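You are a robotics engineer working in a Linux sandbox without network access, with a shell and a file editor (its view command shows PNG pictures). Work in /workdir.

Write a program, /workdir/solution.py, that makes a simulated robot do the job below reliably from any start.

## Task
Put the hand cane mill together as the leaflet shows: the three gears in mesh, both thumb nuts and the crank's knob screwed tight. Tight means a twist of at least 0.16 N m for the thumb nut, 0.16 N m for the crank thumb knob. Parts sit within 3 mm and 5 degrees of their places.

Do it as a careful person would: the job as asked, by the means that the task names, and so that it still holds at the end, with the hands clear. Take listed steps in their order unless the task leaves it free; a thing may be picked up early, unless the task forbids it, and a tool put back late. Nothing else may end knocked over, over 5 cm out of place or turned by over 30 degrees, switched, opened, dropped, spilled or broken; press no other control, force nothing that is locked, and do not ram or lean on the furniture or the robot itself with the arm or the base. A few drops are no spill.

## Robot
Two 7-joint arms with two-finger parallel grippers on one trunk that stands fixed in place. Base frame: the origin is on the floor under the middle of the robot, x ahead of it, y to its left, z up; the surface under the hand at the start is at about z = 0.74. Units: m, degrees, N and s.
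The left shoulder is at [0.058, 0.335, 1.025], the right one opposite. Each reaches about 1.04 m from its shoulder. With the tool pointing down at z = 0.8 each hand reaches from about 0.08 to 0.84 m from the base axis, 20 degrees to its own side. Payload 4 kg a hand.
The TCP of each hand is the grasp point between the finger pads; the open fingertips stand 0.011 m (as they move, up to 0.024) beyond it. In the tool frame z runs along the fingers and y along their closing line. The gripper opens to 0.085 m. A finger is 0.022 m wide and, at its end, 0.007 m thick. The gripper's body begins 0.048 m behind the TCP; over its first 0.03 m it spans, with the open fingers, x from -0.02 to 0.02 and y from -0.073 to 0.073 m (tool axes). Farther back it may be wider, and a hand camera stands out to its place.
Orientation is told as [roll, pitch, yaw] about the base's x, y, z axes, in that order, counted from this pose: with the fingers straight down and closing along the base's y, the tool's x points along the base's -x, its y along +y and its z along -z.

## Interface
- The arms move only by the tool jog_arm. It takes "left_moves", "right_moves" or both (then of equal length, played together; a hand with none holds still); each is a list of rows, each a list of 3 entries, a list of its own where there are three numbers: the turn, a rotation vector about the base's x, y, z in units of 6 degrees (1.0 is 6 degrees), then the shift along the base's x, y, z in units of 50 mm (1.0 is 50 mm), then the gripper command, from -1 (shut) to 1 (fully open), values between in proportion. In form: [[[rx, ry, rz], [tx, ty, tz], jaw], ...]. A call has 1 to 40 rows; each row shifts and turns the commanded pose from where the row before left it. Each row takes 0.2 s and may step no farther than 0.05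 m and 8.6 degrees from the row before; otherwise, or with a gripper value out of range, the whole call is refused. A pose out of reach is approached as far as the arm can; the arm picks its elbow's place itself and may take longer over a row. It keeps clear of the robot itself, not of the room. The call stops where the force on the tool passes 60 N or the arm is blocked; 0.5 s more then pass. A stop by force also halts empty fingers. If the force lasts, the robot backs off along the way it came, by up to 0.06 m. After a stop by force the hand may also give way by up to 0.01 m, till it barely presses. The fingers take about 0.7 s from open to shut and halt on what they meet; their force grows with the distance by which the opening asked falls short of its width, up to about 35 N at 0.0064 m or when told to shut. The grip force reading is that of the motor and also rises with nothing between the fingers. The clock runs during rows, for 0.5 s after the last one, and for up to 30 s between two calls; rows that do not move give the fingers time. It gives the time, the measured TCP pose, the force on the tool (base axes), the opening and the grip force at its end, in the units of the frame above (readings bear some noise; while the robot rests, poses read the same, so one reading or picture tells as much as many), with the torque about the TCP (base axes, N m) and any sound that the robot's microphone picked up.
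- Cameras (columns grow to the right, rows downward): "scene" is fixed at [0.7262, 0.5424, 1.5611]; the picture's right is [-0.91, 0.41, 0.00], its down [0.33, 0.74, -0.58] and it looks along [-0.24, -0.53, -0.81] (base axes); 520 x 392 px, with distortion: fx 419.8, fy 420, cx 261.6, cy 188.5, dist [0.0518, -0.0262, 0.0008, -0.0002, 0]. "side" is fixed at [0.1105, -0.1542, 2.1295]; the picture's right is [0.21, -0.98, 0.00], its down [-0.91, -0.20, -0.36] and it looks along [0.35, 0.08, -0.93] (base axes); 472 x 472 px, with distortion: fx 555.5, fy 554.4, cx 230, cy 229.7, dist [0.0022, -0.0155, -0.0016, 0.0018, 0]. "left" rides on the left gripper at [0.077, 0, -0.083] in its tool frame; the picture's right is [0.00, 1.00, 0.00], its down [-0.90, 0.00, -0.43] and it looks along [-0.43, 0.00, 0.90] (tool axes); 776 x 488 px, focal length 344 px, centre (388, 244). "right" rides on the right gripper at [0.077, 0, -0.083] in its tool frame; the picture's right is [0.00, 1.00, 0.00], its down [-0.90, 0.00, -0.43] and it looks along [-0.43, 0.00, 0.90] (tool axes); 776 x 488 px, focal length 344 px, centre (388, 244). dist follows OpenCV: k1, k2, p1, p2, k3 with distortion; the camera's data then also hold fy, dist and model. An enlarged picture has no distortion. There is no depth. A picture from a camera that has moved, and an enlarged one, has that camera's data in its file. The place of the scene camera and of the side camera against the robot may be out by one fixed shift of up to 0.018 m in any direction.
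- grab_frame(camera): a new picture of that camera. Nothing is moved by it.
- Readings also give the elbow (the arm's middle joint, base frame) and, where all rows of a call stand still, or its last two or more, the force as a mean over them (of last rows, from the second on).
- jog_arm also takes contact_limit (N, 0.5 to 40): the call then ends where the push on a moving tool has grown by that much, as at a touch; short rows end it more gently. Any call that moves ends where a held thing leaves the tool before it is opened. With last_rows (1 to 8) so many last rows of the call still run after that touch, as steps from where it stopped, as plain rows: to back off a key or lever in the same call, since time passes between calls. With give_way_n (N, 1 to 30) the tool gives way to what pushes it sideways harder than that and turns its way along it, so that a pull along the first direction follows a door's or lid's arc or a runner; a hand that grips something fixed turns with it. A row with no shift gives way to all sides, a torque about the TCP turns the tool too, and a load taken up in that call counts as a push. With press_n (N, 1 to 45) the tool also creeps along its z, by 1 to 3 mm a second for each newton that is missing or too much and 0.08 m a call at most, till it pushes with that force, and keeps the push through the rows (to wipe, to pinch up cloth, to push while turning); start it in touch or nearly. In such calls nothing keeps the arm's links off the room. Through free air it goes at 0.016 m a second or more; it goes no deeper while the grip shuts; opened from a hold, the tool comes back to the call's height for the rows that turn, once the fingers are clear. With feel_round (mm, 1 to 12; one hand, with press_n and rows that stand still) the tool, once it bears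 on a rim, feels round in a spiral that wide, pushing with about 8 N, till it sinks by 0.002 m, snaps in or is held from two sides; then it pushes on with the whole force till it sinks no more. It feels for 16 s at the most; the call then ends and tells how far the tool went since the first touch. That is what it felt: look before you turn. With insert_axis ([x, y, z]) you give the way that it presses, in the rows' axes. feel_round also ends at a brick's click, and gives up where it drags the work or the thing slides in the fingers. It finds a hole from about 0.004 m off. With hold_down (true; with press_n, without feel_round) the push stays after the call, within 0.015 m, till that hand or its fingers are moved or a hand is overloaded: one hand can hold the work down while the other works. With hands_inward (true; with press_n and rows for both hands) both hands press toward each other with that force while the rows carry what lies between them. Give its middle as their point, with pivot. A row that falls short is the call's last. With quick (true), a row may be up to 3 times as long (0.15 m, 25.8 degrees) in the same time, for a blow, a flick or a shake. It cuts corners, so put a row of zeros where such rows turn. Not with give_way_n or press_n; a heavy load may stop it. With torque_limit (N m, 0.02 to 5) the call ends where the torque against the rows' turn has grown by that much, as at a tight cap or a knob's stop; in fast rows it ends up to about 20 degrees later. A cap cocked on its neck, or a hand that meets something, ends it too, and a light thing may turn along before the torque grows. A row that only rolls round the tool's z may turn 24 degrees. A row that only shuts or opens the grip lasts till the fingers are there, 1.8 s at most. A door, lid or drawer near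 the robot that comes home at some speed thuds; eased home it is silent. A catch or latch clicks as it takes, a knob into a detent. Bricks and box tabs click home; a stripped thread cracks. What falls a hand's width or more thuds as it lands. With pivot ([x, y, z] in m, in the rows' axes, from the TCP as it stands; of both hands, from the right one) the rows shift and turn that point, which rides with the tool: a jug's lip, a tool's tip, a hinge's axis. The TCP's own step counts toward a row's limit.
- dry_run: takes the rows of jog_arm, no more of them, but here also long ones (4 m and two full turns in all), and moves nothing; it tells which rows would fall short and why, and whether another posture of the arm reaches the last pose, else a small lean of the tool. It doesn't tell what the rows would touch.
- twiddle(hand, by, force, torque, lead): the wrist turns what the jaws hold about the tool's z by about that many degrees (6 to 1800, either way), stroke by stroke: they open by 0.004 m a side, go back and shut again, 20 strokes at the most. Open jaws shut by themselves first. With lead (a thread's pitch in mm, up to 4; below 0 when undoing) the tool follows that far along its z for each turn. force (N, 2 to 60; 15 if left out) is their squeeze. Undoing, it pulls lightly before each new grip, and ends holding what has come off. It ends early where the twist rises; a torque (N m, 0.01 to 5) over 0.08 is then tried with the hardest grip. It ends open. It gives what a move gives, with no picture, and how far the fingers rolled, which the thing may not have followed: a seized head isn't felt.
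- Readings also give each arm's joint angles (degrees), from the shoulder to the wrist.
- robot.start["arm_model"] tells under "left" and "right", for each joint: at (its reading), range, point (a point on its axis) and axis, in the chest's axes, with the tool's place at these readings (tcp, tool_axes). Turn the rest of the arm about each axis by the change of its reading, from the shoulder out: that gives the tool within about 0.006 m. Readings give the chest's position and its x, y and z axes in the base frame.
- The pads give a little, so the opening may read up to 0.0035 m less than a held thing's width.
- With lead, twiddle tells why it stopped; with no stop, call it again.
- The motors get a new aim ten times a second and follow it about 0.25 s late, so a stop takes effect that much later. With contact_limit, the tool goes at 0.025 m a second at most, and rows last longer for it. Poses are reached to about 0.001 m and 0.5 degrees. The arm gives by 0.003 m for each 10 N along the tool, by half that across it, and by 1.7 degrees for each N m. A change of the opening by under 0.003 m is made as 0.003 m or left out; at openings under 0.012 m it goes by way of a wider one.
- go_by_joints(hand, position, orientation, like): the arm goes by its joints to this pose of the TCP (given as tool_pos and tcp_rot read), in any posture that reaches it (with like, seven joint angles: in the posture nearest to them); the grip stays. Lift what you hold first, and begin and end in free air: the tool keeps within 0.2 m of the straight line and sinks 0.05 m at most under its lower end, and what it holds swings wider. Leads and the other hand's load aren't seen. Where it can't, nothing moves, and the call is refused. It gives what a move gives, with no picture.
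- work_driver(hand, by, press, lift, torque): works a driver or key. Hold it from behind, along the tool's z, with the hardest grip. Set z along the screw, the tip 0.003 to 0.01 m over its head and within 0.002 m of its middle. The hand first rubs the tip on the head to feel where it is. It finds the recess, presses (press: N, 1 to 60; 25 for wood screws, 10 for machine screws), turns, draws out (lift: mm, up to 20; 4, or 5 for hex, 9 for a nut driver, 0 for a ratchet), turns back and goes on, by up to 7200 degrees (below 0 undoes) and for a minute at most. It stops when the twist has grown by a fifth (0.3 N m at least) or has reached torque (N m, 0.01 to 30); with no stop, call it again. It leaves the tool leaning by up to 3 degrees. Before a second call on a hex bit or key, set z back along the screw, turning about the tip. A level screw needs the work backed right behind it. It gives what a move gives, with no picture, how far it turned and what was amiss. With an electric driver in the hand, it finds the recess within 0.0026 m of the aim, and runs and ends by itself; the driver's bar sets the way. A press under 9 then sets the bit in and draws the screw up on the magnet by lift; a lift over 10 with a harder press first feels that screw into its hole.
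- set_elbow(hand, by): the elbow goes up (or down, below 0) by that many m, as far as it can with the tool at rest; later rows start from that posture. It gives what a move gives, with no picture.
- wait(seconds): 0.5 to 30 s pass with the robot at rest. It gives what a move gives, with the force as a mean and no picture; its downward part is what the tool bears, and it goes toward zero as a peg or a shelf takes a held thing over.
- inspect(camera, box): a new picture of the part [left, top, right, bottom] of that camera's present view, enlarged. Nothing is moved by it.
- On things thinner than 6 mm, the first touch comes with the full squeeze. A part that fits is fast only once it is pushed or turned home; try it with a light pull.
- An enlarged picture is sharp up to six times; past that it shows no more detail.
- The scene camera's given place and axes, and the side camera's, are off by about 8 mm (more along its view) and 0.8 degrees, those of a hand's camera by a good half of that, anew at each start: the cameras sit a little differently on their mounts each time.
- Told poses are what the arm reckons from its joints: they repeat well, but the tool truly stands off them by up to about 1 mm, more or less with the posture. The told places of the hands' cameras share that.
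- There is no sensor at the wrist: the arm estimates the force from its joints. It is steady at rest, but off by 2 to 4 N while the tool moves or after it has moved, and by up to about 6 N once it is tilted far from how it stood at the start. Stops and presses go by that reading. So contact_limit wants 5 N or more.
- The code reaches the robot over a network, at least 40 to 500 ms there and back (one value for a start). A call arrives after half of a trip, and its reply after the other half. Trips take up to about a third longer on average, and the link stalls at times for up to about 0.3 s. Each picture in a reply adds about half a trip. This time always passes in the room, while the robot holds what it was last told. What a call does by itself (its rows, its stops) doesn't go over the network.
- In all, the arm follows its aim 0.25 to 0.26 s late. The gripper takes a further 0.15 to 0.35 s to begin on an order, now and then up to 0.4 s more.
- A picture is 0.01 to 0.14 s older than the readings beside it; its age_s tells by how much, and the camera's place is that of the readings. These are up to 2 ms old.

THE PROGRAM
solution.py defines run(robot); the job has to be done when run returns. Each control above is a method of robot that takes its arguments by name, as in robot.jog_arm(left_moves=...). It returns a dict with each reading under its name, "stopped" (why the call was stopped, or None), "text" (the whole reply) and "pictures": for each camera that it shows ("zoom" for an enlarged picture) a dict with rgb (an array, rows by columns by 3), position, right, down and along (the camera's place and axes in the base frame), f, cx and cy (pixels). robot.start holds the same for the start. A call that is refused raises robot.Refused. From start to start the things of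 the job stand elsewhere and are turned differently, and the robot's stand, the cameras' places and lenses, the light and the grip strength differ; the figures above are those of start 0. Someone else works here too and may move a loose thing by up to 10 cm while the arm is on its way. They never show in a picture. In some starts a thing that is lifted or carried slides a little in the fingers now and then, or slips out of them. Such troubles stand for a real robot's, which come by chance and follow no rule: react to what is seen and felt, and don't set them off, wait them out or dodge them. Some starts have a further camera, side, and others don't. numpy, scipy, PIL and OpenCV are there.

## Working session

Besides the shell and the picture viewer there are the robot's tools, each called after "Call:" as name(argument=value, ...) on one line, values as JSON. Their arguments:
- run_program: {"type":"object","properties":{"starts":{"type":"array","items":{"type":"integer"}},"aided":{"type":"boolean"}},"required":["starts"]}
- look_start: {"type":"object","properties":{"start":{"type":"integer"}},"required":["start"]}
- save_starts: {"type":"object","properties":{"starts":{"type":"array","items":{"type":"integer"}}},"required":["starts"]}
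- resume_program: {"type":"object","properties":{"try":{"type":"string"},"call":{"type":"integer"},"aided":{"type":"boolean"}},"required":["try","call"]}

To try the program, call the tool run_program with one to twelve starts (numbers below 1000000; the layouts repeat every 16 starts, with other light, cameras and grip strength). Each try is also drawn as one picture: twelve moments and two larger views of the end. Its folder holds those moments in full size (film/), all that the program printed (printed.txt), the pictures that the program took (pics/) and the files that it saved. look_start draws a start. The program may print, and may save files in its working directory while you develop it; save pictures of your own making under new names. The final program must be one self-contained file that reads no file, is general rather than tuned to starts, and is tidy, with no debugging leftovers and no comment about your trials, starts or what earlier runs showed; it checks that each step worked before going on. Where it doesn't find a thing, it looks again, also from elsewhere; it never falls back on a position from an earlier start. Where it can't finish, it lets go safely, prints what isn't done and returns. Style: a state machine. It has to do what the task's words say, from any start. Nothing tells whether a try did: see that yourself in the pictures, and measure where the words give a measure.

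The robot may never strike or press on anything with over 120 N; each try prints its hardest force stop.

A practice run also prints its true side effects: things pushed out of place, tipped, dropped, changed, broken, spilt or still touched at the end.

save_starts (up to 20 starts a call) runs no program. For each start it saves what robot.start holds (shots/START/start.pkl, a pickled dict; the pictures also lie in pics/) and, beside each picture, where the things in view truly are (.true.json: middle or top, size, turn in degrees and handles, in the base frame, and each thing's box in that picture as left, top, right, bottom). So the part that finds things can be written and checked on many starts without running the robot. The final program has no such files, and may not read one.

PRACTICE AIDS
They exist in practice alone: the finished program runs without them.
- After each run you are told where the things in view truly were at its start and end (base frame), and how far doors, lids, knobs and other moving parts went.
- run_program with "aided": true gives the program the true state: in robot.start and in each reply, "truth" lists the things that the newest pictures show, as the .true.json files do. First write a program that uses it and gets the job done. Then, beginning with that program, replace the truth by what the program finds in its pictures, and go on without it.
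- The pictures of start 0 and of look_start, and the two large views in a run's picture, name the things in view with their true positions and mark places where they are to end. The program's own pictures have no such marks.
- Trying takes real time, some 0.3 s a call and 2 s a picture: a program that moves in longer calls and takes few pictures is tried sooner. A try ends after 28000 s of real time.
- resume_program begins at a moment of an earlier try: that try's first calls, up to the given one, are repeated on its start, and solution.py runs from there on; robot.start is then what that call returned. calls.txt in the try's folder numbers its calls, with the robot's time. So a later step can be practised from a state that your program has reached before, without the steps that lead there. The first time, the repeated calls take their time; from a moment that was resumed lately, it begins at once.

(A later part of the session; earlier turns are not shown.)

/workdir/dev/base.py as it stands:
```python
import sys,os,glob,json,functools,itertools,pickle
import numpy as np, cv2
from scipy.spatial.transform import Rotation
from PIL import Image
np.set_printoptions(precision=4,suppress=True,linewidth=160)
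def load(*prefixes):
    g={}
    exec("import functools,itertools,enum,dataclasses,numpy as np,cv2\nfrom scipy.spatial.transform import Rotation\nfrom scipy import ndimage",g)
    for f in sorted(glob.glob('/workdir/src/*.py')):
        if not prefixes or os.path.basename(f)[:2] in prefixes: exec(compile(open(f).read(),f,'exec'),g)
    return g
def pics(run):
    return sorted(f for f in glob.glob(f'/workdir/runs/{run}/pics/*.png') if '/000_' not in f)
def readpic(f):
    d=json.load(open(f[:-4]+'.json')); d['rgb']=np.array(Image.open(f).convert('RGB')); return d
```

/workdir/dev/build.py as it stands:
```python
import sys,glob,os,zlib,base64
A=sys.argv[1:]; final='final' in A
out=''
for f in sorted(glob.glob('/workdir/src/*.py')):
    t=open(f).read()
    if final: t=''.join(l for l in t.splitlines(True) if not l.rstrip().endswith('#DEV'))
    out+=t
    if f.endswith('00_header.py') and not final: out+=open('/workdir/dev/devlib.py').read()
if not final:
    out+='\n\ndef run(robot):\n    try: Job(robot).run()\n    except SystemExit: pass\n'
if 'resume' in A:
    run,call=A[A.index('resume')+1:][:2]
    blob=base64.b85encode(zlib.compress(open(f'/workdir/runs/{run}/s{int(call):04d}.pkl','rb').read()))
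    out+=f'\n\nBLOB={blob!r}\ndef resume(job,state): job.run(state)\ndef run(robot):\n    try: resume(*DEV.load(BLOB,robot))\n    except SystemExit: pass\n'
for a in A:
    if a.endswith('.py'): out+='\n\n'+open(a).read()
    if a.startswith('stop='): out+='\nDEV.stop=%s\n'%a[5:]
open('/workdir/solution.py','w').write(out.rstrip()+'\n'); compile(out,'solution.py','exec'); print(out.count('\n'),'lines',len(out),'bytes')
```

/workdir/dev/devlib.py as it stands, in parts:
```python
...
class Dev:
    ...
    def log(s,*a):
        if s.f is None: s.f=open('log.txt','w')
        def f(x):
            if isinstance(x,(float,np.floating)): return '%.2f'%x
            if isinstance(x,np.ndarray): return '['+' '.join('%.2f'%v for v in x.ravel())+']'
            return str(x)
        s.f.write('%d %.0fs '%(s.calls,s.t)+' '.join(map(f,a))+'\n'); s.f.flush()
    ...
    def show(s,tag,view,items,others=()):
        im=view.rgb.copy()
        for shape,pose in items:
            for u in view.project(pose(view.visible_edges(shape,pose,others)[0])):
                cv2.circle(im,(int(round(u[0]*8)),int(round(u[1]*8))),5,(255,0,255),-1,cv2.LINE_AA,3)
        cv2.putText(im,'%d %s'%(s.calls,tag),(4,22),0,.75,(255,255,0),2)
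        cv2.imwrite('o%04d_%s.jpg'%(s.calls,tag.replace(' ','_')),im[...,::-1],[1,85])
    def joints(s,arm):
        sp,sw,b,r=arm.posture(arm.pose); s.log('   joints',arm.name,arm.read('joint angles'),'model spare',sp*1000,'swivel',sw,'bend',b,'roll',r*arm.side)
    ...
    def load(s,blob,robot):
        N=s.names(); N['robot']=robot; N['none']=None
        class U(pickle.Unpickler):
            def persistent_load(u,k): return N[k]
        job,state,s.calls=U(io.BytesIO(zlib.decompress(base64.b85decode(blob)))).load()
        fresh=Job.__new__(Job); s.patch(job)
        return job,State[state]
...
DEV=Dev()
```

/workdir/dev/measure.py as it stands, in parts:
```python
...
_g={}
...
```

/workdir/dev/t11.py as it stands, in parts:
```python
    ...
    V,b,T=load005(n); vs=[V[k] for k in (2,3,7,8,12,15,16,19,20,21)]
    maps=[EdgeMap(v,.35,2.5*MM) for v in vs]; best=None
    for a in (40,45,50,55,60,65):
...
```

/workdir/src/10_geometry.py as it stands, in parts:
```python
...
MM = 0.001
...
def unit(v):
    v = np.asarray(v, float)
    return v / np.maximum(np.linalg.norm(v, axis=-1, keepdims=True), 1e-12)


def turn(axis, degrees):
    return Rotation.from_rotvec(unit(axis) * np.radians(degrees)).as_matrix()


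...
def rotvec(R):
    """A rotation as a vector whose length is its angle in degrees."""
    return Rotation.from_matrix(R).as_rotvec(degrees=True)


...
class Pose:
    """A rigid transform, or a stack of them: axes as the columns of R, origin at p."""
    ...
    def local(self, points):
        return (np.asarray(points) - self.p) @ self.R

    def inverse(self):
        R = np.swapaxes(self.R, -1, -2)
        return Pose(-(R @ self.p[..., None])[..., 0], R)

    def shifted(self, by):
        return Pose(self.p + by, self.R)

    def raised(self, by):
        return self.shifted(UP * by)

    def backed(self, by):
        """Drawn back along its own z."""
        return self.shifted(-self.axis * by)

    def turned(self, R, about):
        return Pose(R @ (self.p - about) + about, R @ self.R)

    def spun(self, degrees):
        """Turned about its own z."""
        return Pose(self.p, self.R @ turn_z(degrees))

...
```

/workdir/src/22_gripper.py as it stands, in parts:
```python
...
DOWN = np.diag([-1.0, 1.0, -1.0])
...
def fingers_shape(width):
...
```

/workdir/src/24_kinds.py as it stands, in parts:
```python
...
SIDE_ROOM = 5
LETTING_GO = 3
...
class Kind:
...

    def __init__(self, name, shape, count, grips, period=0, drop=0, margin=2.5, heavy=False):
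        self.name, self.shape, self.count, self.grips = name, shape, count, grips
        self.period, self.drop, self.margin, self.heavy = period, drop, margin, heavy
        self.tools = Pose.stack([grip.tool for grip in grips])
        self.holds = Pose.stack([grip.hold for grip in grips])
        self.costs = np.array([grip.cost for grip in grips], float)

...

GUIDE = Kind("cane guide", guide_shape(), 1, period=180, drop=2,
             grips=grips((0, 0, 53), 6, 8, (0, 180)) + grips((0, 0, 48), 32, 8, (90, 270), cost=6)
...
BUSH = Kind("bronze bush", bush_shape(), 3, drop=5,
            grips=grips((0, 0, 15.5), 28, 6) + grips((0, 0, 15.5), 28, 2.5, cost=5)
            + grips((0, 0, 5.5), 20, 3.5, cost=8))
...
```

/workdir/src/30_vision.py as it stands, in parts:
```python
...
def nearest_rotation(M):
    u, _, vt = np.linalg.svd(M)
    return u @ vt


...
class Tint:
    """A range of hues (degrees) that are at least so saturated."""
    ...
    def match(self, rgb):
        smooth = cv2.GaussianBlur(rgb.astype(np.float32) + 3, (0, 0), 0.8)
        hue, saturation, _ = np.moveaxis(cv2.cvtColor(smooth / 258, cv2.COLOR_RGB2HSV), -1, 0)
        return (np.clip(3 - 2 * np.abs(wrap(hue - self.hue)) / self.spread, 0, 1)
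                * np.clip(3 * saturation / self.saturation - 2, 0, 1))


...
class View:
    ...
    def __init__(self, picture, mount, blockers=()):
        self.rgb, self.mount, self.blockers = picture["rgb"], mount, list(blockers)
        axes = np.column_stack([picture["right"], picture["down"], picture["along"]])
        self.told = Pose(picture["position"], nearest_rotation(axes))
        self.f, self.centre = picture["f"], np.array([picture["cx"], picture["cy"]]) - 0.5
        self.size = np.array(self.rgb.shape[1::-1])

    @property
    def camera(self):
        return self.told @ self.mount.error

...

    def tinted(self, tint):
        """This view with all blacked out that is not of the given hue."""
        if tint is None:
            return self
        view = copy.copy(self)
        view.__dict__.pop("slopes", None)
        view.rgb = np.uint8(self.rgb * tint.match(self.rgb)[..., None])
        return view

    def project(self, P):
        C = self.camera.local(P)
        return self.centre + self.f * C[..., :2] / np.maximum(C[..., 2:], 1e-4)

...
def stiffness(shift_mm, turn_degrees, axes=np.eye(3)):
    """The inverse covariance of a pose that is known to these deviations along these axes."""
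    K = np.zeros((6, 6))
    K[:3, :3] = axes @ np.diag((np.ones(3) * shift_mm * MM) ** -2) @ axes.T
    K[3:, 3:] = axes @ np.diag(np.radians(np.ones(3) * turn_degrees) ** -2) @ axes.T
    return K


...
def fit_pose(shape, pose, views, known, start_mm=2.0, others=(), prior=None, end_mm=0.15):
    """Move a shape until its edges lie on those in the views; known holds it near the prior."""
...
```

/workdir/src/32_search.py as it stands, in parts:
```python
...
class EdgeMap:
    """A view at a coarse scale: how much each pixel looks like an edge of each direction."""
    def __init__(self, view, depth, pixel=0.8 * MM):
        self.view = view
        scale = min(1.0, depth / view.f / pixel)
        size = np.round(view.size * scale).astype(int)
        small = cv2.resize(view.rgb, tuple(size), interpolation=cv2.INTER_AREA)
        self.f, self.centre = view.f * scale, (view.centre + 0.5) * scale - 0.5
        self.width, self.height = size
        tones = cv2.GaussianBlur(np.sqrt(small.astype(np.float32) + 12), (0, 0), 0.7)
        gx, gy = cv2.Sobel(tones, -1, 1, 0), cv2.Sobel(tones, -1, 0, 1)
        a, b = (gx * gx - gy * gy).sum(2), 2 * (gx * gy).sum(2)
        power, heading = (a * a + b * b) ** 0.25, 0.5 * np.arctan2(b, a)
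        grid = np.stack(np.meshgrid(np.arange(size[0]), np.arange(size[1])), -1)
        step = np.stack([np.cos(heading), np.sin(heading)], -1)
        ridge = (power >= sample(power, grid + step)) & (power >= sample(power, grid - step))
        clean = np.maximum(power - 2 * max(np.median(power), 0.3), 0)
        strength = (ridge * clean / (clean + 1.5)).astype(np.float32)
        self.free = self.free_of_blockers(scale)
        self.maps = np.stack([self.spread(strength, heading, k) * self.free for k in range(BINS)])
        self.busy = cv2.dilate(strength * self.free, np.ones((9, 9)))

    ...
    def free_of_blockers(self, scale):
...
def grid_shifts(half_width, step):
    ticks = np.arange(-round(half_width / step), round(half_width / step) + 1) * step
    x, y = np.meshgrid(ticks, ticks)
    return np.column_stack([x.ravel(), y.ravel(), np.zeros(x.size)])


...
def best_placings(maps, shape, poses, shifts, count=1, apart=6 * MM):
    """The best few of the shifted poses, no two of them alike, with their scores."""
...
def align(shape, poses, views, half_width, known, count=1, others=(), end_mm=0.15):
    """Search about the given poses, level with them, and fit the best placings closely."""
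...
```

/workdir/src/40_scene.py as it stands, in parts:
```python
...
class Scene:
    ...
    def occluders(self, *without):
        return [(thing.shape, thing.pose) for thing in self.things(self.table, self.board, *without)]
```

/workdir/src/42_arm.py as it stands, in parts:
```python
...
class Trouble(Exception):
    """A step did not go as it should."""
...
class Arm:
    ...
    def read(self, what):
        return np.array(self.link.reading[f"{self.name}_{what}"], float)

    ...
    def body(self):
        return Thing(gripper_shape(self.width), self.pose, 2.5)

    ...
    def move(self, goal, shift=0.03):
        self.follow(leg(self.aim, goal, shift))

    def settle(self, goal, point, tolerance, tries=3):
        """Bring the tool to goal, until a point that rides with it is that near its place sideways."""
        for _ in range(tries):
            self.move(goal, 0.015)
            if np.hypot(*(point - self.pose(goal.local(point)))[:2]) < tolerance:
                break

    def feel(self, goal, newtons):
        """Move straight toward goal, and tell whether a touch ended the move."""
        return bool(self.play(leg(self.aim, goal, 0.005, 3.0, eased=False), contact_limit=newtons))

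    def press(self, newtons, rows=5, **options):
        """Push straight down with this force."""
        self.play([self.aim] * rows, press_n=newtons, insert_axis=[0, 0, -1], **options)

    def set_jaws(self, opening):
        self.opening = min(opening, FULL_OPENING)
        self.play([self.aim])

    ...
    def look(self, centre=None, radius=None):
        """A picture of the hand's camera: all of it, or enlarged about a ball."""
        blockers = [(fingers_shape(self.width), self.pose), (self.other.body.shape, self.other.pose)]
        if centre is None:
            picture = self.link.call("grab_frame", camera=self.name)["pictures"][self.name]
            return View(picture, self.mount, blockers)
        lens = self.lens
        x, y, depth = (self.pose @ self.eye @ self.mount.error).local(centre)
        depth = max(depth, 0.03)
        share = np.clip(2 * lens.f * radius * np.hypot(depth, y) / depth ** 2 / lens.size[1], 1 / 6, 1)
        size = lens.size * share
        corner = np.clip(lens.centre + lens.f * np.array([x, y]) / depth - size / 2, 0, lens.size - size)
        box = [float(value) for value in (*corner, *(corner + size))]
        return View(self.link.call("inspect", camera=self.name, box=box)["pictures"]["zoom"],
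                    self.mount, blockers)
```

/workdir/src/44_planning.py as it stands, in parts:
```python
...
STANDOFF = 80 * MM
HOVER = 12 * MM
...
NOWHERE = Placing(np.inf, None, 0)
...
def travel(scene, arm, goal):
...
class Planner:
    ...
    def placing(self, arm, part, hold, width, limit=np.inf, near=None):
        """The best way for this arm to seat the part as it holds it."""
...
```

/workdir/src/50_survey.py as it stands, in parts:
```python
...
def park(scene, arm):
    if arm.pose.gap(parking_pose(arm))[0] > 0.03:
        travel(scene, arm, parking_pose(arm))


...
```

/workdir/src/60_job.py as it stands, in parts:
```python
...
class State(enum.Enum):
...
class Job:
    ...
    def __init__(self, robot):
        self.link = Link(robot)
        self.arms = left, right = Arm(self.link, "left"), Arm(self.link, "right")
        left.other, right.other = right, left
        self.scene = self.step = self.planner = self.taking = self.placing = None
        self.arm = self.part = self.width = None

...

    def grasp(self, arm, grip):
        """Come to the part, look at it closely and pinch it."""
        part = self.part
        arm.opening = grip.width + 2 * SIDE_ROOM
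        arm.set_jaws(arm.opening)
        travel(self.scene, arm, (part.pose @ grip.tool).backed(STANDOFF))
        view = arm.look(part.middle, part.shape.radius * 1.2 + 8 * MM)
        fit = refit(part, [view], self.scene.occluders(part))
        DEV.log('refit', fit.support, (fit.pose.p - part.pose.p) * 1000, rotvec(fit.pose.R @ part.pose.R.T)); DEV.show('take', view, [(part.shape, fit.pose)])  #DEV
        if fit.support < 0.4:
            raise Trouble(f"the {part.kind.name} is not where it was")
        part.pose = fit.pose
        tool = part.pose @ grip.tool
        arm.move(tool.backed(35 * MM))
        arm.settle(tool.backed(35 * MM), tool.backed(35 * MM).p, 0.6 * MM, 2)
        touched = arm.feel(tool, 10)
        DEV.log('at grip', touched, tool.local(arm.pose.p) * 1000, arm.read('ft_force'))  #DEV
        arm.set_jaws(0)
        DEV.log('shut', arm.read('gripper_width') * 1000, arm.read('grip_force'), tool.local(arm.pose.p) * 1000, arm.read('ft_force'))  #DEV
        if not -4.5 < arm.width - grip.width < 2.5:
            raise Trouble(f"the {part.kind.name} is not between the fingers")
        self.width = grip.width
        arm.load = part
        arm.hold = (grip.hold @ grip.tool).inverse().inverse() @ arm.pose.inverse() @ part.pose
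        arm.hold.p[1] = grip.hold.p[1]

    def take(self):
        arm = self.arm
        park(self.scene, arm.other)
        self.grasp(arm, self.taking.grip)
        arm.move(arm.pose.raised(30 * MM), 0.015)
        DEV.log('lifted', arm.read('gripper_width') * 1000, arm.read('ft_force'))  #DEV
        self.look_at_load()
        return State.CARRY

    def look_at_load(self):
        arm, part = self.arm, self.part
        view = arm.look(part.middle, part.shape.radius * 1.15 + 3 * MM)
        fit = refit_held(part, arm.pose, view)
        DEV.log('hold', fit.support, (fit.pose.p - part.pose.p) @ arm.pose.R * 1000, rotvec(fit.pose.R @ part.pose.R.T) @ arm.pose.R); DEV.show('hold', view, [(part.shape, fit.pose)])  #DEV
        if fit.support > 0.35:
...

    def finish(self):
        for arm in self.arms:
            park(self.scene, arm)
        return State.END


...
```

View /tmp/a.png

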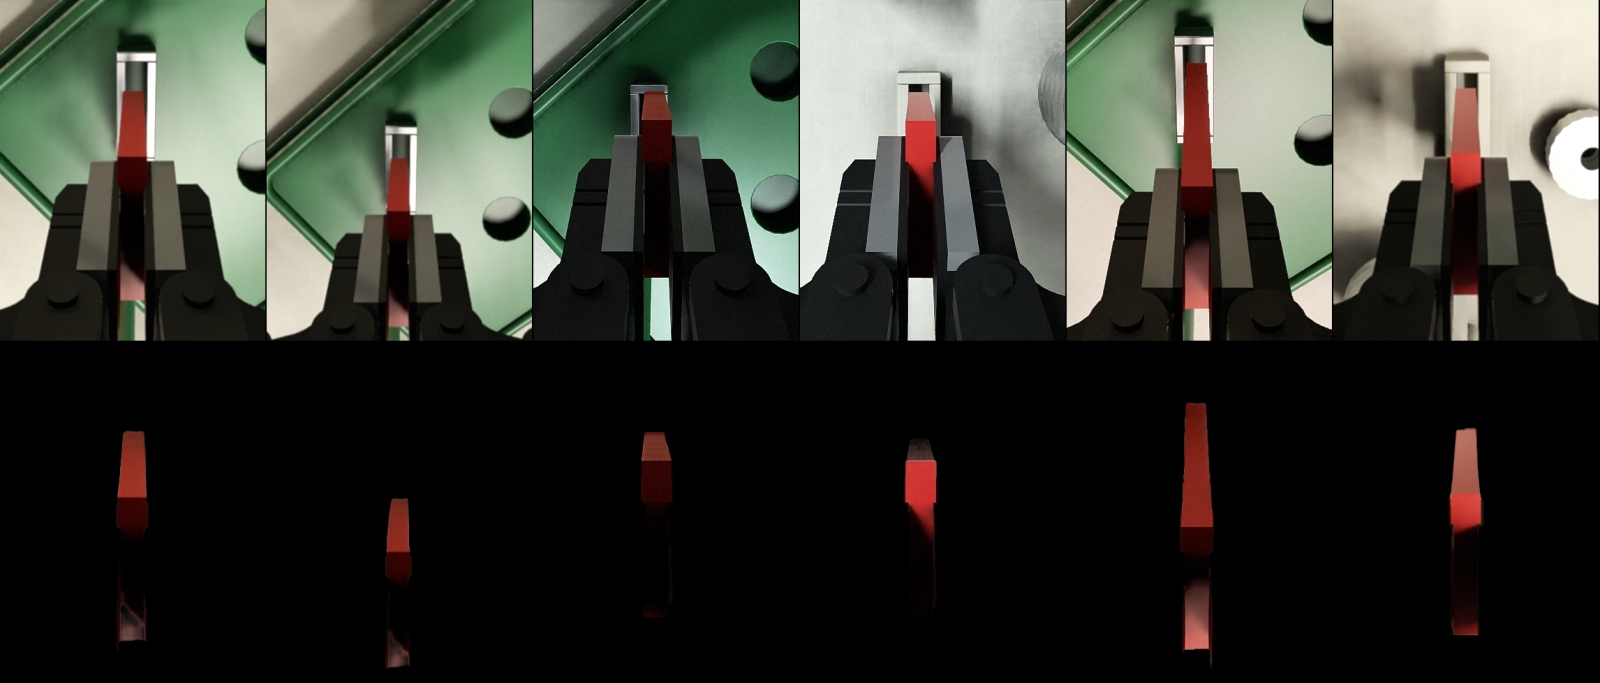

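```bash
cd /workdir && python3 - <<'E'
p='/workdir/src/30_vision.py'; t=open(p).read()
a=t.index('    def tinted(self, tint):'); b=t.index('    def project(self, P):')
t=t[:a]+'''    def tinted(self, tint):
        """This view with only those edges left that border on the given hue."""
        if tint is None:
            return self
        view = copy.copy(self)
        view.mask = cv2.dilate(tint.match(self.rgb), np.ones((7, 7)))
        view.slopes = tuple(slope * view.mask[..., None] for slope in self.slopes)
        return view

'''+t[b:]
t=t.replace('''        self.size = np.array(self.rgb.shape[1::-1])
''','''        self.size, self.mask = np.array(self.rgb.shape[1::-1]), None
''')
open(p,'w').write(t)
p='/workdir/src/32_search.py'; t=open(p).read()
t=t.replace('''        self.free = self.free_of_blockers(scale)
''','''        if view.mask is not None:
            strength *= cv2.resize(view.mask, tuple(size), interpolation=cv2.INTER_AREA)
        self.free = self.free_of_blockers(scale)
''')
open(p,'w').write(t)
p='/workdir/src/24_kinds.py'; t=open(p).read()
t=t.replace('margin=2.5, heavy=False):','margin=2.5, heavy=False, tint=None):').replace('''self.margin, self.heavy = period, drop, margin, heavy''','''self.margin, self.heavy, self.tint = period, drop, margin, heavy, tint''')
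t=t.replace('period=180, drop=2,','period=180, drop=2, tint=Tint(0, 18, 0.3),')
open(p,'w').write(t)
E
git init -q 2>/dev/null; mv src/24_kinds.py src/36_kinds.py
cat > src/46_looking.py <<'E'
# ---------------------------------------------------------------- looking at a part closely

def refit(part, views, others):
    """The part's pose in these views, near where it is thought to be."""
    spins = (0, -4, 4, -8, 8) if part.kind.period else (0,)
    poses = [part.pose.spun(spin) for spin in spins]
    views = [view.tinted(part.kind.tint) for view in views]
    return align(part.shape, poses, views, 6 * MM, stiffness((4, 4, 0.3), (0.15, 0.15, 10)), 2, others)


def refit_held(part, tool, view):
    """The pose of a part between the pads: as it was, unless the picture shows that it slid or swung."""
    view, closing = view.tinted(part.kind.tint), tool.R[:, 1]
    across = unit(np.cross(closing, part.pose.axis))
    axes = np.column_stack([across, closing, np.cross(across, closing)])
    same = fit_pose(part.shape, part.pose, [view], stiffness((0.5, 0.3, 0.5), (0.3, 0.5, 1.5), axes), 0.6)
    pinch = tool((0, 0, 0.01))
    poses = [part.pose.turned(turn(closing, swing), pinch) for swing in range(-24, 25, 2)]
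    shifts = grid_shifts(12 * MM, MM) @ axes[:, [0, 2, 1]].T
    edges = EdgeMap(view, np.linalg.norm(part.middle - view.camera.p), 0.5 * MM)
    fits = [fit_pose(part.shape, pose, [view], stiffness((2, 0.5, 2), (1, 3, 5), axes), 1.0)
            for _, pose in best_placings([edges], part.shape, poses, shifts, 3, 2 * MM)]
    moved = max(fits, key=lambda fit: fit.support)
    DEV.log('   held same', same.support, same.count, (same.pose.p - part.pose.p) @ tool.R * 1000, rotvec(same.pose.R @ part.pose.R.T) @ tool.R, 'moved', moved.support, moved.count, (moved.pose.p - part.pose.p) @ tool.R * 1000, rotvec(moved.pose.R @ part.pose.R.T) @ tool.R)  #DEV
    return moved if moved.support > same.support + 0.08 else same
E
python3 - <<'E'
p='/workdir/src/60_job.py'; t=open(p).read()
a=t.index('    def grasp(self, arm, grip):'); b=t.index('    def finish(self):')
t=t[:a]+'''    def grasp(self, arm, grip):
        """Come to the part, look at it closely and pinch it."""
        part = self.part
        arm.set_jaws(grip.width + 2 * SIDE_ROOM)
        travel(self.scene, arm, (part.pose @ grip.tool).backed(STANDOFF))
        view = arm.look(part.middle, part.shape.radius * 1.2 + 8 * MM)
        fit = refit(part, [view], self.scene.occluders(part))
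        DEV.log('refit', fit.support, (fit.pose.p - part.pose.p) * 1000, rotvec(fit.pose.R @ part.pose.R.T)); DEV.show('take', view, [(part.shape, fit.pose)])  #DEV
        if fit.support < 0.4:
            raise Trouble(f"the {part.kind.name} is not where it was")
        part.pose = fit.pose
        tool = part.pose @ grip.tool
        arm.move(tool.backed(35 * MM))
        touched = arm.feel(tool, 10)
        DEV.log('at grip', touched, tool.local(arm.pose.p) * 1000, arm.read('ft_force'))  #DEV
        arm.set_jaws(0)
        DEV.log('shut', arm.read('gripper_width') * 1000, arm.read('grip_force'), tool.local(arm.pose.p) * 1000, arm.read('ft_force'))  #DEV
        if not -4.5 < arm.width - grip.width < 2.5:
            raise Trouble(f"the {part.kind.name} is not between the fingers")
        self.width = grip.width
        arm.load, arm.hold = part, grip.hold.shifted(arm.pose.local(tool.p) * [1, 0, 1])

    def take(self):
        arm = self.arm
        park(self.scene, arm.other)
        self.grasp(arm, self.taking.grip)
        arm.move(arm.aim.raised(30 * MM), 0.015)
        DEV.log('lifted', arm.read('gripper_width') * 1000, arm.read('ft_force'), arm.read('moment'))  #DEV
        self.look_at_load()
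        return State.CARRY

    def look_at_load(self):
        arm, part = self.arm, self.part
        view = arm.look(part.middle, part.shape.radius * 1.15 + 3 * MM)
        fit = refit_held(part, arm.pose, view)
        DEV.show('hold', view, [(part.shape, fit.pose)])  #DEV
        if fit.support > 0.35:
            part.pose, arm.hold = fit.pose, arm.pose.inverse() @ fit.pose

    def carry(self):
        arm = self.arm
        self.placing = self.planner.placing(arm, self.part, arm.hold, self.width)
        DEV.log('placing', self.placing.cost, self.placing.drop * 1000)  #DEV
        if self.placing is NOWHERE:
            return State.PASS
        travel(self.scene, arm, self.placing.tool.raised(self.step.entry * MM + HOVER))
        DEV.joints(arm)  #DEV
        return State.AIM

    def aim(self):
        arm, step = self.arm, self.step
        seat = self.placing.tool @ arm.hold
        self.look_at_load()
        view = arm.look(seat.raised(step.entry * MM / 2).p, 0.07)
        fit = fit_pose(self.scene.mill(), self.scene.base, [view], stiffness(2, 0.03), 2.0,
                       [(self.part.shape, self.part.pose)])
        DEV.log('mill', fit.support, (fit.pose.p - self.scene.base.p) * 1000); DEV.show('mill', view, [(self.scene.mill(), fit.pose)], [(self.part.shape, self.part.pose)])  #DEV
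        self.goal = (seat @ arm.hold.inverse()).shifted(fit.pose.p - self.scene.base.p)
        return State.INSERT

    def height(self):
        return self.arm.pose.p[2] - self.goal.p[2]

    def insert(self):
        arm, step = self.arm, self.step
        low = self.placing.drop or -1.5 * MM
        above = self.goal.raised((step.entry + 3) * MM)
        arm.settle(above, (above @ arm.hold).p, 0.5 * MM)
        DEV.log('above', ((arm.pose @ arm.hold).p - (above @ arm.hold).p) * 1000, arm.read('ft_force'))  #DEV
        for _ in range(4):
            touched = arm.feel(arm.aim.raised(low - self.height()), 8)
            DEV.log('down', touched, 'left', self.height() * 1000, 'xy', (arm.pose.p - self.goal.p)[:2] * 1000, 'force', arm.read('ft_force'))  #DEV
            if self.height() < self.placing.drop + 2 * MM:
                return State.RELEASE
            arm.press(35 if step.kind is BUSH else 12, feel_round=4)
            DEV.log('felt', 'left', self.height() * 1000, 'xy', (arm.pose.p - self.goal.p)[:2] * 1000, 'force', arm.read('ft_force'))  #DEV
            if self.height() < self.placing.drop + 2 * MM:
                return State.RELEASE
        raise Trouble("the part won't go in")

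    def release(self):
        arm = self.arm
        arm.load = None
        arm.set_jaws(self.width + 2 * LETTING_GO + 1)
        arm.move(arm.aim.backed(STANDOFF), 0.02)
        return State.CHECK

    def check(self):
        arm, part = self.arm, self.part
        seat = self.scene.base @ self.step.seat
        part.pose = seat.spun(Pose(R=seat.R.T @ part.pose.R).yaw)
        view = arm.look(part.middle, part.shape.radius * 1.2 + 25 * MM)
        mill = fit_pose(self.scene.mill(), self.scene.base, [view], stiffness(2, 0.03), 2.0, [(part.shape, part.pose)])
        shift = mill.pose.p - self.scene.base.p
        fit = fit_pose(part.shape, part.pose.shifted(shift), [view.tinted(part.kind.tint)], stiffness((0.3, 0.3, 3), (1, 1, 5)), 2.0, self.scene.occluders(part))
        DEV.log('check', mill.support, fit.support, (fit.pose.p - shift - seat.p) * 1000, fit.pose.tilt, fit.pose.yaw); DEV.show('check', view, [(part.shape, fit.pose)], self.scene.occluders(part))  #DEV
        part.step = self.step
        return State.CHOOSE

'''+t[b:]
t=t.replace("self.step = self.planner","self.step = self.planner")
open(p,'w').write(t)
p='/workdir/src/42_arm.py'; t=open(p).read()
t=t.replace('''        blockers = [(fingers_shape(self.width), self.pose), (self.other.body.shape, self.other.pose)]
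''','''        blockers = [(fingers_shape(self.width), self.pose), (self.other.body.shape, self.other.pose)]
''')
open(p,'w').write(t)
E
python3 dev/build.py stop=10
```

```text
1888 lines 82338 bytes
```

Call:
run_program(starts=[0,4,8,15], aided=true)

```text
start 0: the program ran to its end; ended at 317 s after 150 calls; force stops 0; side effects: none; picture: runs/010_start0/film.png
truly, at the start (base frame, m): bronze bush middle [0.491, 0.281, 0.75], turned 171.0 degrees; long roller middle [0.831, 0.286, 0.807], turned 102.0 degrees; brass gear middle [0.446, -0.266, 0.751], turned 167.0 degrees; bronze bush middle [0.536, 0.225, 0.758], turned 165.0 degrees; short roller middle [0.722, 0.149, 0.803], turned -92.0 degrees; brass gear middle [0.413, -0.378, 0.751], turned -174.0 degrees; bronze bush middle [0.589, 0.093, 0.758], turned 178.0 degrees; short roller middle [0.73, 0.084, 0.803], turned -178.0 degrees; brass gear middle [0.563, -0.481, 0.759], turned -90.0 degrees; cane guide middle [0.668, 0.07, 0.779], turned -90.0 degrees; mill bridge middle [0.768, -0.395, 0.761], turned -90.0 degrees; spacer sleeve middle [0.779, 0.166, 0.783], turned -54.0 degrees; spacer sleeve middle [0.651, 0.131, 0.783], turned -176.0 degrees; mill crank middle [0.663, -0.349, 0.776], turned -90.0 degrees; thumb nut middle [0.526, 0.102, 0.755], turned 97.0 degrees; thumb nut middle [0.551, -0.291, 0.755], turned 53.0 degrees
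truly, at the end (base frame, m): bronze bush middle [0.66, -0.099, 0.768], turned 149.0 degrees; long roller middle [0.831, 0.286, 0.807], turned 102.0 degrees; brass gear middle [0.446, -0.266, 0.751], turned 167.0 degrees; bronze bush middle [0.524, 0.206, 0.762], turned 113.0 degrees; short roller middle [0.722, 0.149, 0.803], turned -92.0 degrees; brass gear middle [0.413, -0.378, 0.751], turned -174.0 degrees; bronze bush middle [0.66, -0.16, 0.773], turned -165.0 degrees; short roller middle [0.73, 0.084, 0.803], turned -178.0 degrees; brass gear middle [0.563, -0.481, 0.759], turned -90.0 degrees; cane guide middle [0.782, -0.102, 0.756], turned 72.0 degrees; mill bridge middle [0.768, -0.395, 0.761], turned -90.0 degrees; spacer sleeve middle [0.779, 0.166, 0.783], turned -54.0 degrees; spacer sleeve middle [0.651, 0.131, 0.783], turned -176.0 degrees; mill crank middle [0.663, -0.349, 0.776], turned -90.0 degrees; thumb nut middle [0.526, 0.102, 0.755], turned 97.0 degrees; thumb nut middle [0.551, -0.291, 0.755], turned 53.0 degrees

start 4: the program ran to its end; ended at 610 s after 269 calls; force stops 0; side effects: none; picture: runs/010_start4/film.png
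truly, at the start (base frame, m): bronze bush middle [0.337, 0.132, 0.75], turned 36.0 degrees; long roller middle [0.661, 0.083, 0.815], turned -108.0 degrees; brass gear middle [0.477, -0.21, 0.759], turned -16.0 degrees; bronze bush middle [0.393, 0.117, 0.75], turned -69.0 degrees; short roller middle [0.791, 0.207, 0.795], turned -32.0 degrees; brass gear middle [0.417, -0.417, 0.751], turned 158.0 degrees; bronze bush middle [0.507, -0.041, 0.758], turned 92.0 degrees; short roller middle [0.718, 0.0, 0.804], turned -90.0 degrees; brass gear middle [0.536, -0.523, 0.759], turned 155.0 degrees; cane guide middle [0.618, 0.02, 0.779], turned -90.0 degrees; mill bridge middle [0.718, -0.445, 0.761], turned -90.0 degrees; spacer sleeve middle [0.601, 0.184, 0.783], turned 76.0 degrees; spacer sleeve middle [0.582, 0.105, 0.783], turned 57.0 degrees; mill crank middle [0.586, -0.394, 0.776], turned -16.0 degrees; thumb nut middle [0.374, -0.068, 0.747], turned -178.0 degrees; thumb nut middle [0.495, 0.032, 0.755], turned -11.0 degrees
truly, at the end (base frame, m): bronze bush middle [0.61, -0.211, 0.768], turned -53.0 degrees; long roller middle [0.645, -0.179, 0.829], turned -149.0 degrees; brass gear middle [0.477, -0.21, 0.759], turned -15.0 degrees; bronze bush middle [0.646, -0.179, 0.768], turned -45.0 degrees; short roller middle [0.613, -0.148, 0.818], turned -52.0 degrees; brass gear middle [0.417, -0.417, 0.751], turned 158.0 degrees; bronze bush middle [0.61, -0.148, 0.769], turned 75.0 degrees; short roller middle [0.61, -0.211, 0.817], turned -106.0 degrees; brass gear middle [0.536, -0.523, 0.759], turned 155.0 degrees; cane guide middle [0.652, -0.13, 0.803], turned 122.0 degrees; mill bridge middle [0.718, -0.445, 0.761], turned -90.0 degrees; spacer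 sleeve middle [0.628, -0.097, 0.805], turned 104.0 degrees; spacer sleeve middle [0.628, -0.262, 0.805], turned -23.0 degrees; mill crank middle [0.586, -0.394, 0.776], turned -16.0 degrees; thumb nut middle [0.374, -0.068, 0.747], turned -178.0 degrees; thumb nut middle [0.495, 0.032, 0.755], turned -11.0 degrees

start 8: the program ran to its end; ended at 431 s after 261 calls; force stops 0; side effects: none; picture: runs/010_start8/film.png
truly, at the start (base frame, m): bronze bush middle [0.44, 0.079, 0.75], turned 84.0 degrees; long roller middle [0.686, 0.106, 0.815], turned 35.0 degrees; brass gear middle [0.421, -0.339, 0.751], turned -21.0 degrees; bronze bush middle [0.389, 0.084, 0.75], turned 70.0 degrees; short roller middle [0.606, 0.24, 0.795], turned -11.0 degrees; brass gear middle [0.549, -0.494, 0.759], turned 27.0 degrees; bronze bush middle [0.542, 0.026, 0.758], turned 89.0 degrees; short roller middle [0.681, -0.008, 0.803], turned -5.0 degrees; brass gear middle [0.377, -0.428, 0.751], turned -157.0 degrees; cane guide middle [0.618, 0.02, 0.779], turned -90.0 degrees; mill bridge middle [0.718, -0.445, 0.761], turned -90.0 degrees; spacer sleeve middle [0.797, 0.117, 0.775], turned 172.0 degrees; spacer sleeve middle [0.582, 0.119, 0.783], turned -11.0 degrees; mill crank middle [0.613, -0.399, 0.776], turned -90.0 degrees; thumb nut middle [0.47, -0.045, 0.755], turned 167.0 degrees; thumb nut middle [0.424, -0.099, 0.747], turned 111.0 degrees
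truly, at the end (base frame, m): bronze bush middle [0.61, -0.149, 0.768], turned 73.0 degrees; long roller middle [0.646, -0.179, 0.83], turned 29.0 degrees; brass gear middle [0.421, -0.339, 0.751], turned -21.0 degrees; bronze bush middle [0.647, -0.18, 0.77], turned 108.0 degrees; short roller middle [0.61, -0.149, 0.817], turned -31.0 degrees; brass gear middle [0.549, -0.494, 0.759], turned 27.0 degrees; bronze bush middle [0.611, -0.21, 0.768], turned 31.0 degrees; short roller middle [0.611, -0.21, 0.817], turned -15.0 degrees; brass gear middle [0.377, -0.428, 0.751], turned -157.0 degrees; cane guide middle [0.659, -0.13, 0.801], turned 138.0 degrees; mill bridge middle [0.718, -0.445, 0.761], turned -90.0 degrees; spacer sleeve middle [0.628, -0.098, 0.805], turned 126.0 degrees; spacer sleeve middle [0.628, -0.261, 0.805], turned -112.0 degrees; mill crank middle [0.613, -0.399, 0.776], turned -90.0 degrees; thumb nut middle [0.47, -0.045, 0.755], turned 167.0 degrees; thumb nut middle [0.424, -0.099, 0.747], turned 111.0 degrees

start 15: the program ran to its end; ended at 504 s after 260 calls; force stops 0; side effects: none; picture: runs/010_start15/film.png
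truly, at the start (base frame, m): bronze bush middle [0.49, 0.216, 0.75], turned -53.0 degrees; long roller middle [0.838, 0.243, 0.807], turned 59.0 degrees; brass gear middle [0.529, -0.179, 0.759], turned 25.0 degrees; bronze bush middle [0.542, 0.226, 0.758], turned 101.0 degrees; short roller middle [0.69, 0.187, 0.803], turned -62.0 degrees; brass gear middle [0.572, -0.412, 0.759], turned 37.0 degrees; bronze bush middle [0.512, 0.14, 0.758], turned -64.0 degrees; short roller middle [0.736, 0.071, 0.803], turned 58.0 degrees; brass gear middle [0.454, -0.313, 0.751], turned -150.0 degrees; cane guide middle [0.668, 0.12, 0.779], turned -90.0 degrees; mill bridge middle [0.768, -0.345, 0.761], turned -90.0 degrees; spacer sleeve middle [0.636, 0.27, 0.783], turned -120.0 degrees; spacer sleeve middle [0.753, 0.208, 0.783], turned 126.0 degrees; mill crank middle [0.663, -0.299, 0.776], turned -90.0 degrees; thumb nut middle [0.625, 0.133, 0.755], turned 6.0 degrees; thumb nut middle [0.475, -0.08, 0.747], turned 26.0 degrees
truly, at the end (base frame, m): bronze bush middle [0.66, -0.048, 0.768], turned -73.0 degrees; long roller middle [0.696, -0.08, 0.829], turned 58.0 degrees; brass gear middle [0.529, -0.179, 0.759], turned 25.0 degrees; bronze bush middle [0.696, -0.08, 0.768], turned 107.0 degrees; short roller middle [0.661, -0.11, 0.817], turned -90.0 degrees; brass gear middle [0.572, -0.412, 0.759], turned 37.0 degrees; bronze bush middle [0.66, -0.11, 0.768], turned -66.0 degrees; short roller middle [0.66, -0.049, 0.817], turned 70.0 degrees; brass gear middle [0.454, -0.313, 0.751], turned -150.0 degrees; cane guide middle [0.709, -0.03, 0.801], turned -41.0 degrees; mill bridge middle [0.768, -0.345, 0.761], turned -90.0 degrees; spacer sleeve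 middle [0.678, -0.161, 0.805], turned -75.0 degrees; spacer sleeve middle [0.678, 0.002, 0.805], turned 41.0 degrees; mill crank middle [0.663, -0.299, 0.776], turned -90.0 degrees; thumb nut middle [0.625, 0.133, 0.755], turned 6.0 degrees; thumb nut middle [0.475, -0.08, 0.747], turned 26.0 degrees
```

```bash
cd /workdir && cat > dev/lg.sh <<'E'
#!/bin/bash
# lg.sh RUN FROM TO [exclude-regex] [width]
awk -v a=${2:-0} -v b=${3:-99999} '$1+0>=a && $1+0<=b' /workdir/runs/$1/log.txt | grep -Ev "${4:-zzzz}" | cut -c1-${5:-230} | sed -E 's/^([0-9]+) [0-9]+s/\1/'
E
chmod +x dev/lg.sh; dev/lg.sh 010_start0 77 999 '==|joints|at grip|placing' 330
```

```text
77 parts 16
77 plan cane guide right cost 38.98 width 6 lean 22.00 at [668.00 70.00 748.00]
83 refit 0.94 [-0.80 -1.60 0.02] [-0.00 -0.00 -0.09]
86 shut 6.00 [33.30] [0.61 -0.09 0.05] [1.30 0.30 0.00]
87 lifted 6.00 [-0.80 -0.10 -1.90] [-0.03 0.11 -0.28]
88    held same 0.70 56 [-0.07 -0.43 -0.06] [-0.20 0.05 -0.90] moved 0.60 81 [6.41 -0.16 1.66] [-0.45 6.96 -1.06]
92    held same 0.41 56 [0.15 -0.02 0.20] [-0.84 0.16 2.03] moved 0.65 79 [8.31 -0.47 7.61] [0.01 7.05 1.73]
93 mill 0.71 [1.52 0.18 0.63]
95 above [-0.07 0.05 0.37] [0.40 0.20 0.50]
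96 down False left 3.08 xy [0.78 0.13] force [-0.30 -1.00 4.30]
97 felt left 2.18 xy [0.98 2.03] force [-2.90 -2.60 9.30]
100 check 0.72 0.00 [0.00 0.00 0.00] 0.00 137.29
100 plan bronze bush right cost 6.13 width 28 lean 0.00 at [589.00 93.00 748.25]
104 refit 0.93 [0.01 -0.81 -0.02] [-0.07 -0.03 1.54]
107 shut 26.70 [34.90] [0.49 0.66 0.05] [-0.30 0.30 0.00]
108 lifted 26.70 [0.90 -1.10 -1.40] [0.06 0.12 -0.21]
109    held same 0.84 240 [-0.10 0.32 -0.07] [-0.41 0.05 -0.01] moved 0.83 245 [-0.12 0.38 -0.04] [-0.59 0.02 -0.09]
112    held same 0.72 250 [-0.52 -0.75 0.46] [-0.20 -0.06 0.00] moved 0.72 250 [-0.58 -0.75 0.52] [-0.21 -0.10 0.08]
113 mill 0.63 [-1.32 0.28 -0.26]
114 above [0.01 -0.28 0.14] [-1.30 -0.20 -0.80]
115 down False left 9.04 xy [0.41 -0.11] force [-1.90 -0.80 5.30]
116 felt left 4.24 xy [0.01 1.09] force [-9.20 -6.70 10.00]
119 check 0.86 0.84 [-0.61 0.44 4.04] 2.24 -161.01
119 plan bronze bush right cost 20.25 width 28 lean 10.00 at [491.00 281.00 740.25]
123 refit 0.90 [-0.46 -0.73 -0.01] [-0.04 -0.03 0.78]
126 shut 28.00 [35.10] [0.25 0.20 -0.33] [0.00 -1.10 0.50]
127 lifted 28.00 [1.10 0.00 -1.30] [-0.04 0.22 0.00]
128    held same 0.78 256 [-0.05 0.02 0.75] [0.06 0.07 0.01] moved 0.78 256 [-0.08 0.01 0.79] [0.09 0.07 -0.04]
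131    held same 0.76 253 [0.95 0.10 -0.42] [0.02 -0.12 0.00] moved 0.75 253 [0.99 0.10 -0.46] [0.02 -0.10 -0.01]
132 mill 0.55 [-0.35 0.86 -0.01]
135 above [0.31 0.44 -0.37] [0.30 0.00 -0.70]
136 down False left 2.43 xy [0.03 -0.42] force [1.00 -0.30 0.40]
139 check 0.70 0.89 [0.37 -0.63 -1.77] 0.77 153.24
139 plan bronze bush right cost 22.17 width 28 lean 10.00 at [536.00 225.00 748.25]
143 refit 0.93 [-0.39 -0.80 -0.02] [-0.05 0.01 -3.83]
146 shut 27.20 [34.90] [-0.47 -0.26 -0.77] [-0.20 1.00 -0.30]
147 lifted 27.20 [0.10 -1.80 -1.90] [0.33 0.03 0.10]
148    held same 0.82 235 [-0.37 -0.14 0.43] [-0.59 -0.24 -0.16] moved 0.82 237 [-0.43 -0.08 0.49] [-0.78 -0.29 -0.28]
150    stopped jog_arm stopped in row 7 (right hand): the held thing left the tool; the commanded pose is now the measured one
150    SOUND heard thud
150 TROUBLE the right arm was stopped: stopped in row 7 (right hand): the held thing left the tool; the commanded pose is now the measured one
```

```bash
cd /workdir && grep -h "text" runs/010_start{0,4,8,15}/log.txt | cut -c1-420 | head -8; cd dev; sed -i "s/for run,h in .*/for run,h in (('010_start0','right'),):/; s/    best=None/    if d['state']!='INSERT': continue\n    best=None/" t21.py; cat > t21.py <<'E'
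from measure import *
import io
class U(pickle.Unpickler):
    def persistent_load(u,k): return {'none':None,'robot':None}.get(k,_g.get(k,k)) if k not in('State','Job') else type(k,(),{'__init__':lambda s,*a:None})
from measure import _g
exec(open('/workdir/src/50_survey.py').read(),_g)
for run,h in (('010_start0','right'),('010_start4','right')):
  P=pics(run); C=[]
  for p in P:
    j=json.load(open(p[:-4]+'.json')); C.append(Pose(j['position'],nearest_rotation(np.column_stack([j['right'],j['down'],j['along']]))))
  for f in sorted(glob.glob(f'/workdir/runs/{run}/s0*.pkl')):
    job,state,n=U(open(f,'rb')).load(); r=job.link.reading
    if state not in('AIM','CARRY'): continue
    tool=Pose(r[h+'_tool_pos'],Rotation.from_euler('xyz',r[h+'_tcp_rot'],degrees=True).as_matrix()@DOWN)
    rel=min((tool.inverse()@c for c in C),key=lambda rel:np.linalg.norm(rel.p-[.077,0,-.083])+np.linalg.norm(rel.R[:,0]-[0,1,0]))
    if abs(rel.p[1])<.004: print(n,state,r[h+'_tool_pos'],r[h+'_tcp_rot'],np.round(rel.p*1000,2),np.round(rel.R[:,2],4))
E
python3 t21.py
```

```text
97 197s    text jog_arm right joints allow a turn about the tool's z of: [120.0, -270.0] | the right tool went since the first touch: [0.0003, 0.0019, -0.0009]
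116 249s    text jog_arm right joints allow a turn about the tool's z of: [240.0, -160.0] | the right tool went since the first touch: [-0.0005, 0.001, -0.0047]
133 242s    text jog_arm right joints allow a turn about the tool's z of: [220.0, -200.0] | the right tool went since the first touch: [-0.0005, 0.0014, -0.0039]
193 361s    text jog_arm left joints allow a turn about the tool's z of: [180.0, -200.0] | the left tool went since the first touch: [0.0, 0.0, -0.004]
195 379s    text jog_arm left joints allow a turn about the tool's z of: [180.0, -200.0] | the left tool went since the first touch: [0.0002, -0.0036, -0.0022]
216 436s    text jog_arm right joints allow a turn about the tool's z of: [230.0, -200.0] | the right tool went since the first touch: [0.0001, 0.0004, -0.0007]
218 454s    text jog_arm right joints allow a turn about the tool's z of: [230.0, -200.0] | the right tool went since the first touch: [0.0002, 0.0003, -0.0006]
220 472s    text jog_arm right joints allow a turn about the tool's z of: [230.0, -200.0] | the right tool went since the first touch: [0.0002, 0.0, -0.0006]
88 CARRY [0.6664, 0.0629, 0.8464] [0.3, 21.8, -90.1] [ 75.37   0.47 -83.69] [-0.4325 -0.0011  0.9016]
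91 AIM [0.7046, -0.0786, 0.8601] [-0.4, 21.9, 138.4] [ 78.22   0.69 -82.92] [-0.4292  0.0002  0.9032]
109 CARRY [0.5891, 0.0921, 0.8111] [0.1, -0.1, -135.5] [ 75.74   1.53 -83.43] [-0.4311  0.0011  0.9023]
111 AIM [0.6608, -0.162, 0.8153] [-0.4, 0.1, -119.9] [ 75.3    0.73 -82.78] [-0.4323  0.0011  0.9017]
128 CARRY [0.4881, 0.2777, 0.8074] [0.0, 9.9, -128.3] [ 75.49   1.36 -83.16] [-0.4308  0.0008  0.9024]
130 AIM [0.6571, -0.102, 0.8194] [0.3, 10.2, -149.8] [ 76.62   1.46 -83.55] [-0.4317  0.0009  0.902 ]
148 CARRY [0.5333, 0.2209, 0.8148] [0.0, 10.1, -123.7] [ 75.5    1.13 -83.05] [-0.4316  0.0001  0.9021]
88 CARRY [0.6163, 0.0206, 0.8475] [0.1, 0.1, -89.7] [ 76.15  -0.96 -83.07] [-0.4303  0.0005  0.9027]
91 AIM [0.6574, -0.1302, 0.8624] [-0.3, 0.5, 138.6] [ 76.58   1.08 -82.74] [-0.4311  0.0001  0.9023]
108 CARRY [0.3362, 0.1322, 0.8036] [0.0, 0.0, -109.7] [ 76.03  -0.35 -83.2 ] [-0.4297  0.0003  0.903 ]
110 AIM [0.6097, -0.2116, 0.8155] [-0.6, -0.1, 165.2] [ 76.4    0.73 -83.15] [-0.4295  0.0002  0.9031]
126 CARRY [0.5067, -0.04, 0.8116] [0.1, 0.1, -128.9] [ 75.75   0.05 -83.17] [-0.4298 -0.0006  0.9029]
128 AIM [0.6106, -0.1492, 0.8151] [0.0, -0.1, -149.9] [ 75.7    0.16 -83.13] [-0.4297  0.0002  0.903 ]
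145 CARRY [0.3925, 0.1181, 0.8036] [-0.1, 0.0, -109.5] [ 75.52  -0.79 -82.6 ] [-0.4305 -0.0001  0.9026]
147 AIM [0.6468, -0.1788, 0.8171] [-0.1, 0.2, -89.5] [ 76.4   -0.68 -83.33] [-0.4288 -0.0001  0.9034]
164 CARRY [0.715, -0.0011, 0.8821] [0.1, 10.1, -148.7] [ 75.66   0.48 -83.53] [-0.4296 -0.0003  0.903 ]
166 AIM [0.6072, -0.2118, 0.8941] [0.2, 9.3, -164.2] [ 75.93   0.63 -83.53] [-0.4297 -0.0006  0.903 ]
209 CARRY [0.6588, 0.0792, 0.9052] [0.3, 15.2, -107.9] [ 75.81  -0.38 -83.24] [-0.4302 -0.0006  0.9027]
211 AIM [0.6436, -0.1823, 0.918] [-0.4, 14.6, -149.9] [ 75.81   0.14 -83.59] [-0.4297  0.0001  0.903 ]
234 CARRY [0.5818, 0.1053, 0.8512] [0.1, -0.1, -144.2] [ 75.73   0.25 -83.43] [-0.4291 -0.0005  0.9032]
236 AIM [0.6276, -0.2622, 0.954] [-0.4, 0.0, 135.2] [ 77.     1.03 -83.31] [-0.4305 -0.0009  0.9026]
253 CARRY [0.5977, 0.1826, 0.8515] [-0.1, 9.9, -136.6] [ 75.96  -0.21 -83.48] [-0.4307  0.0007  0.9025]
255 AIM [0.6282, -0.1004, 0.9537] [-0.4, 9.7, -89.8] [ 76.09  -0.97 -83.06] [-0.4294 -0.0005  0.9031]
```

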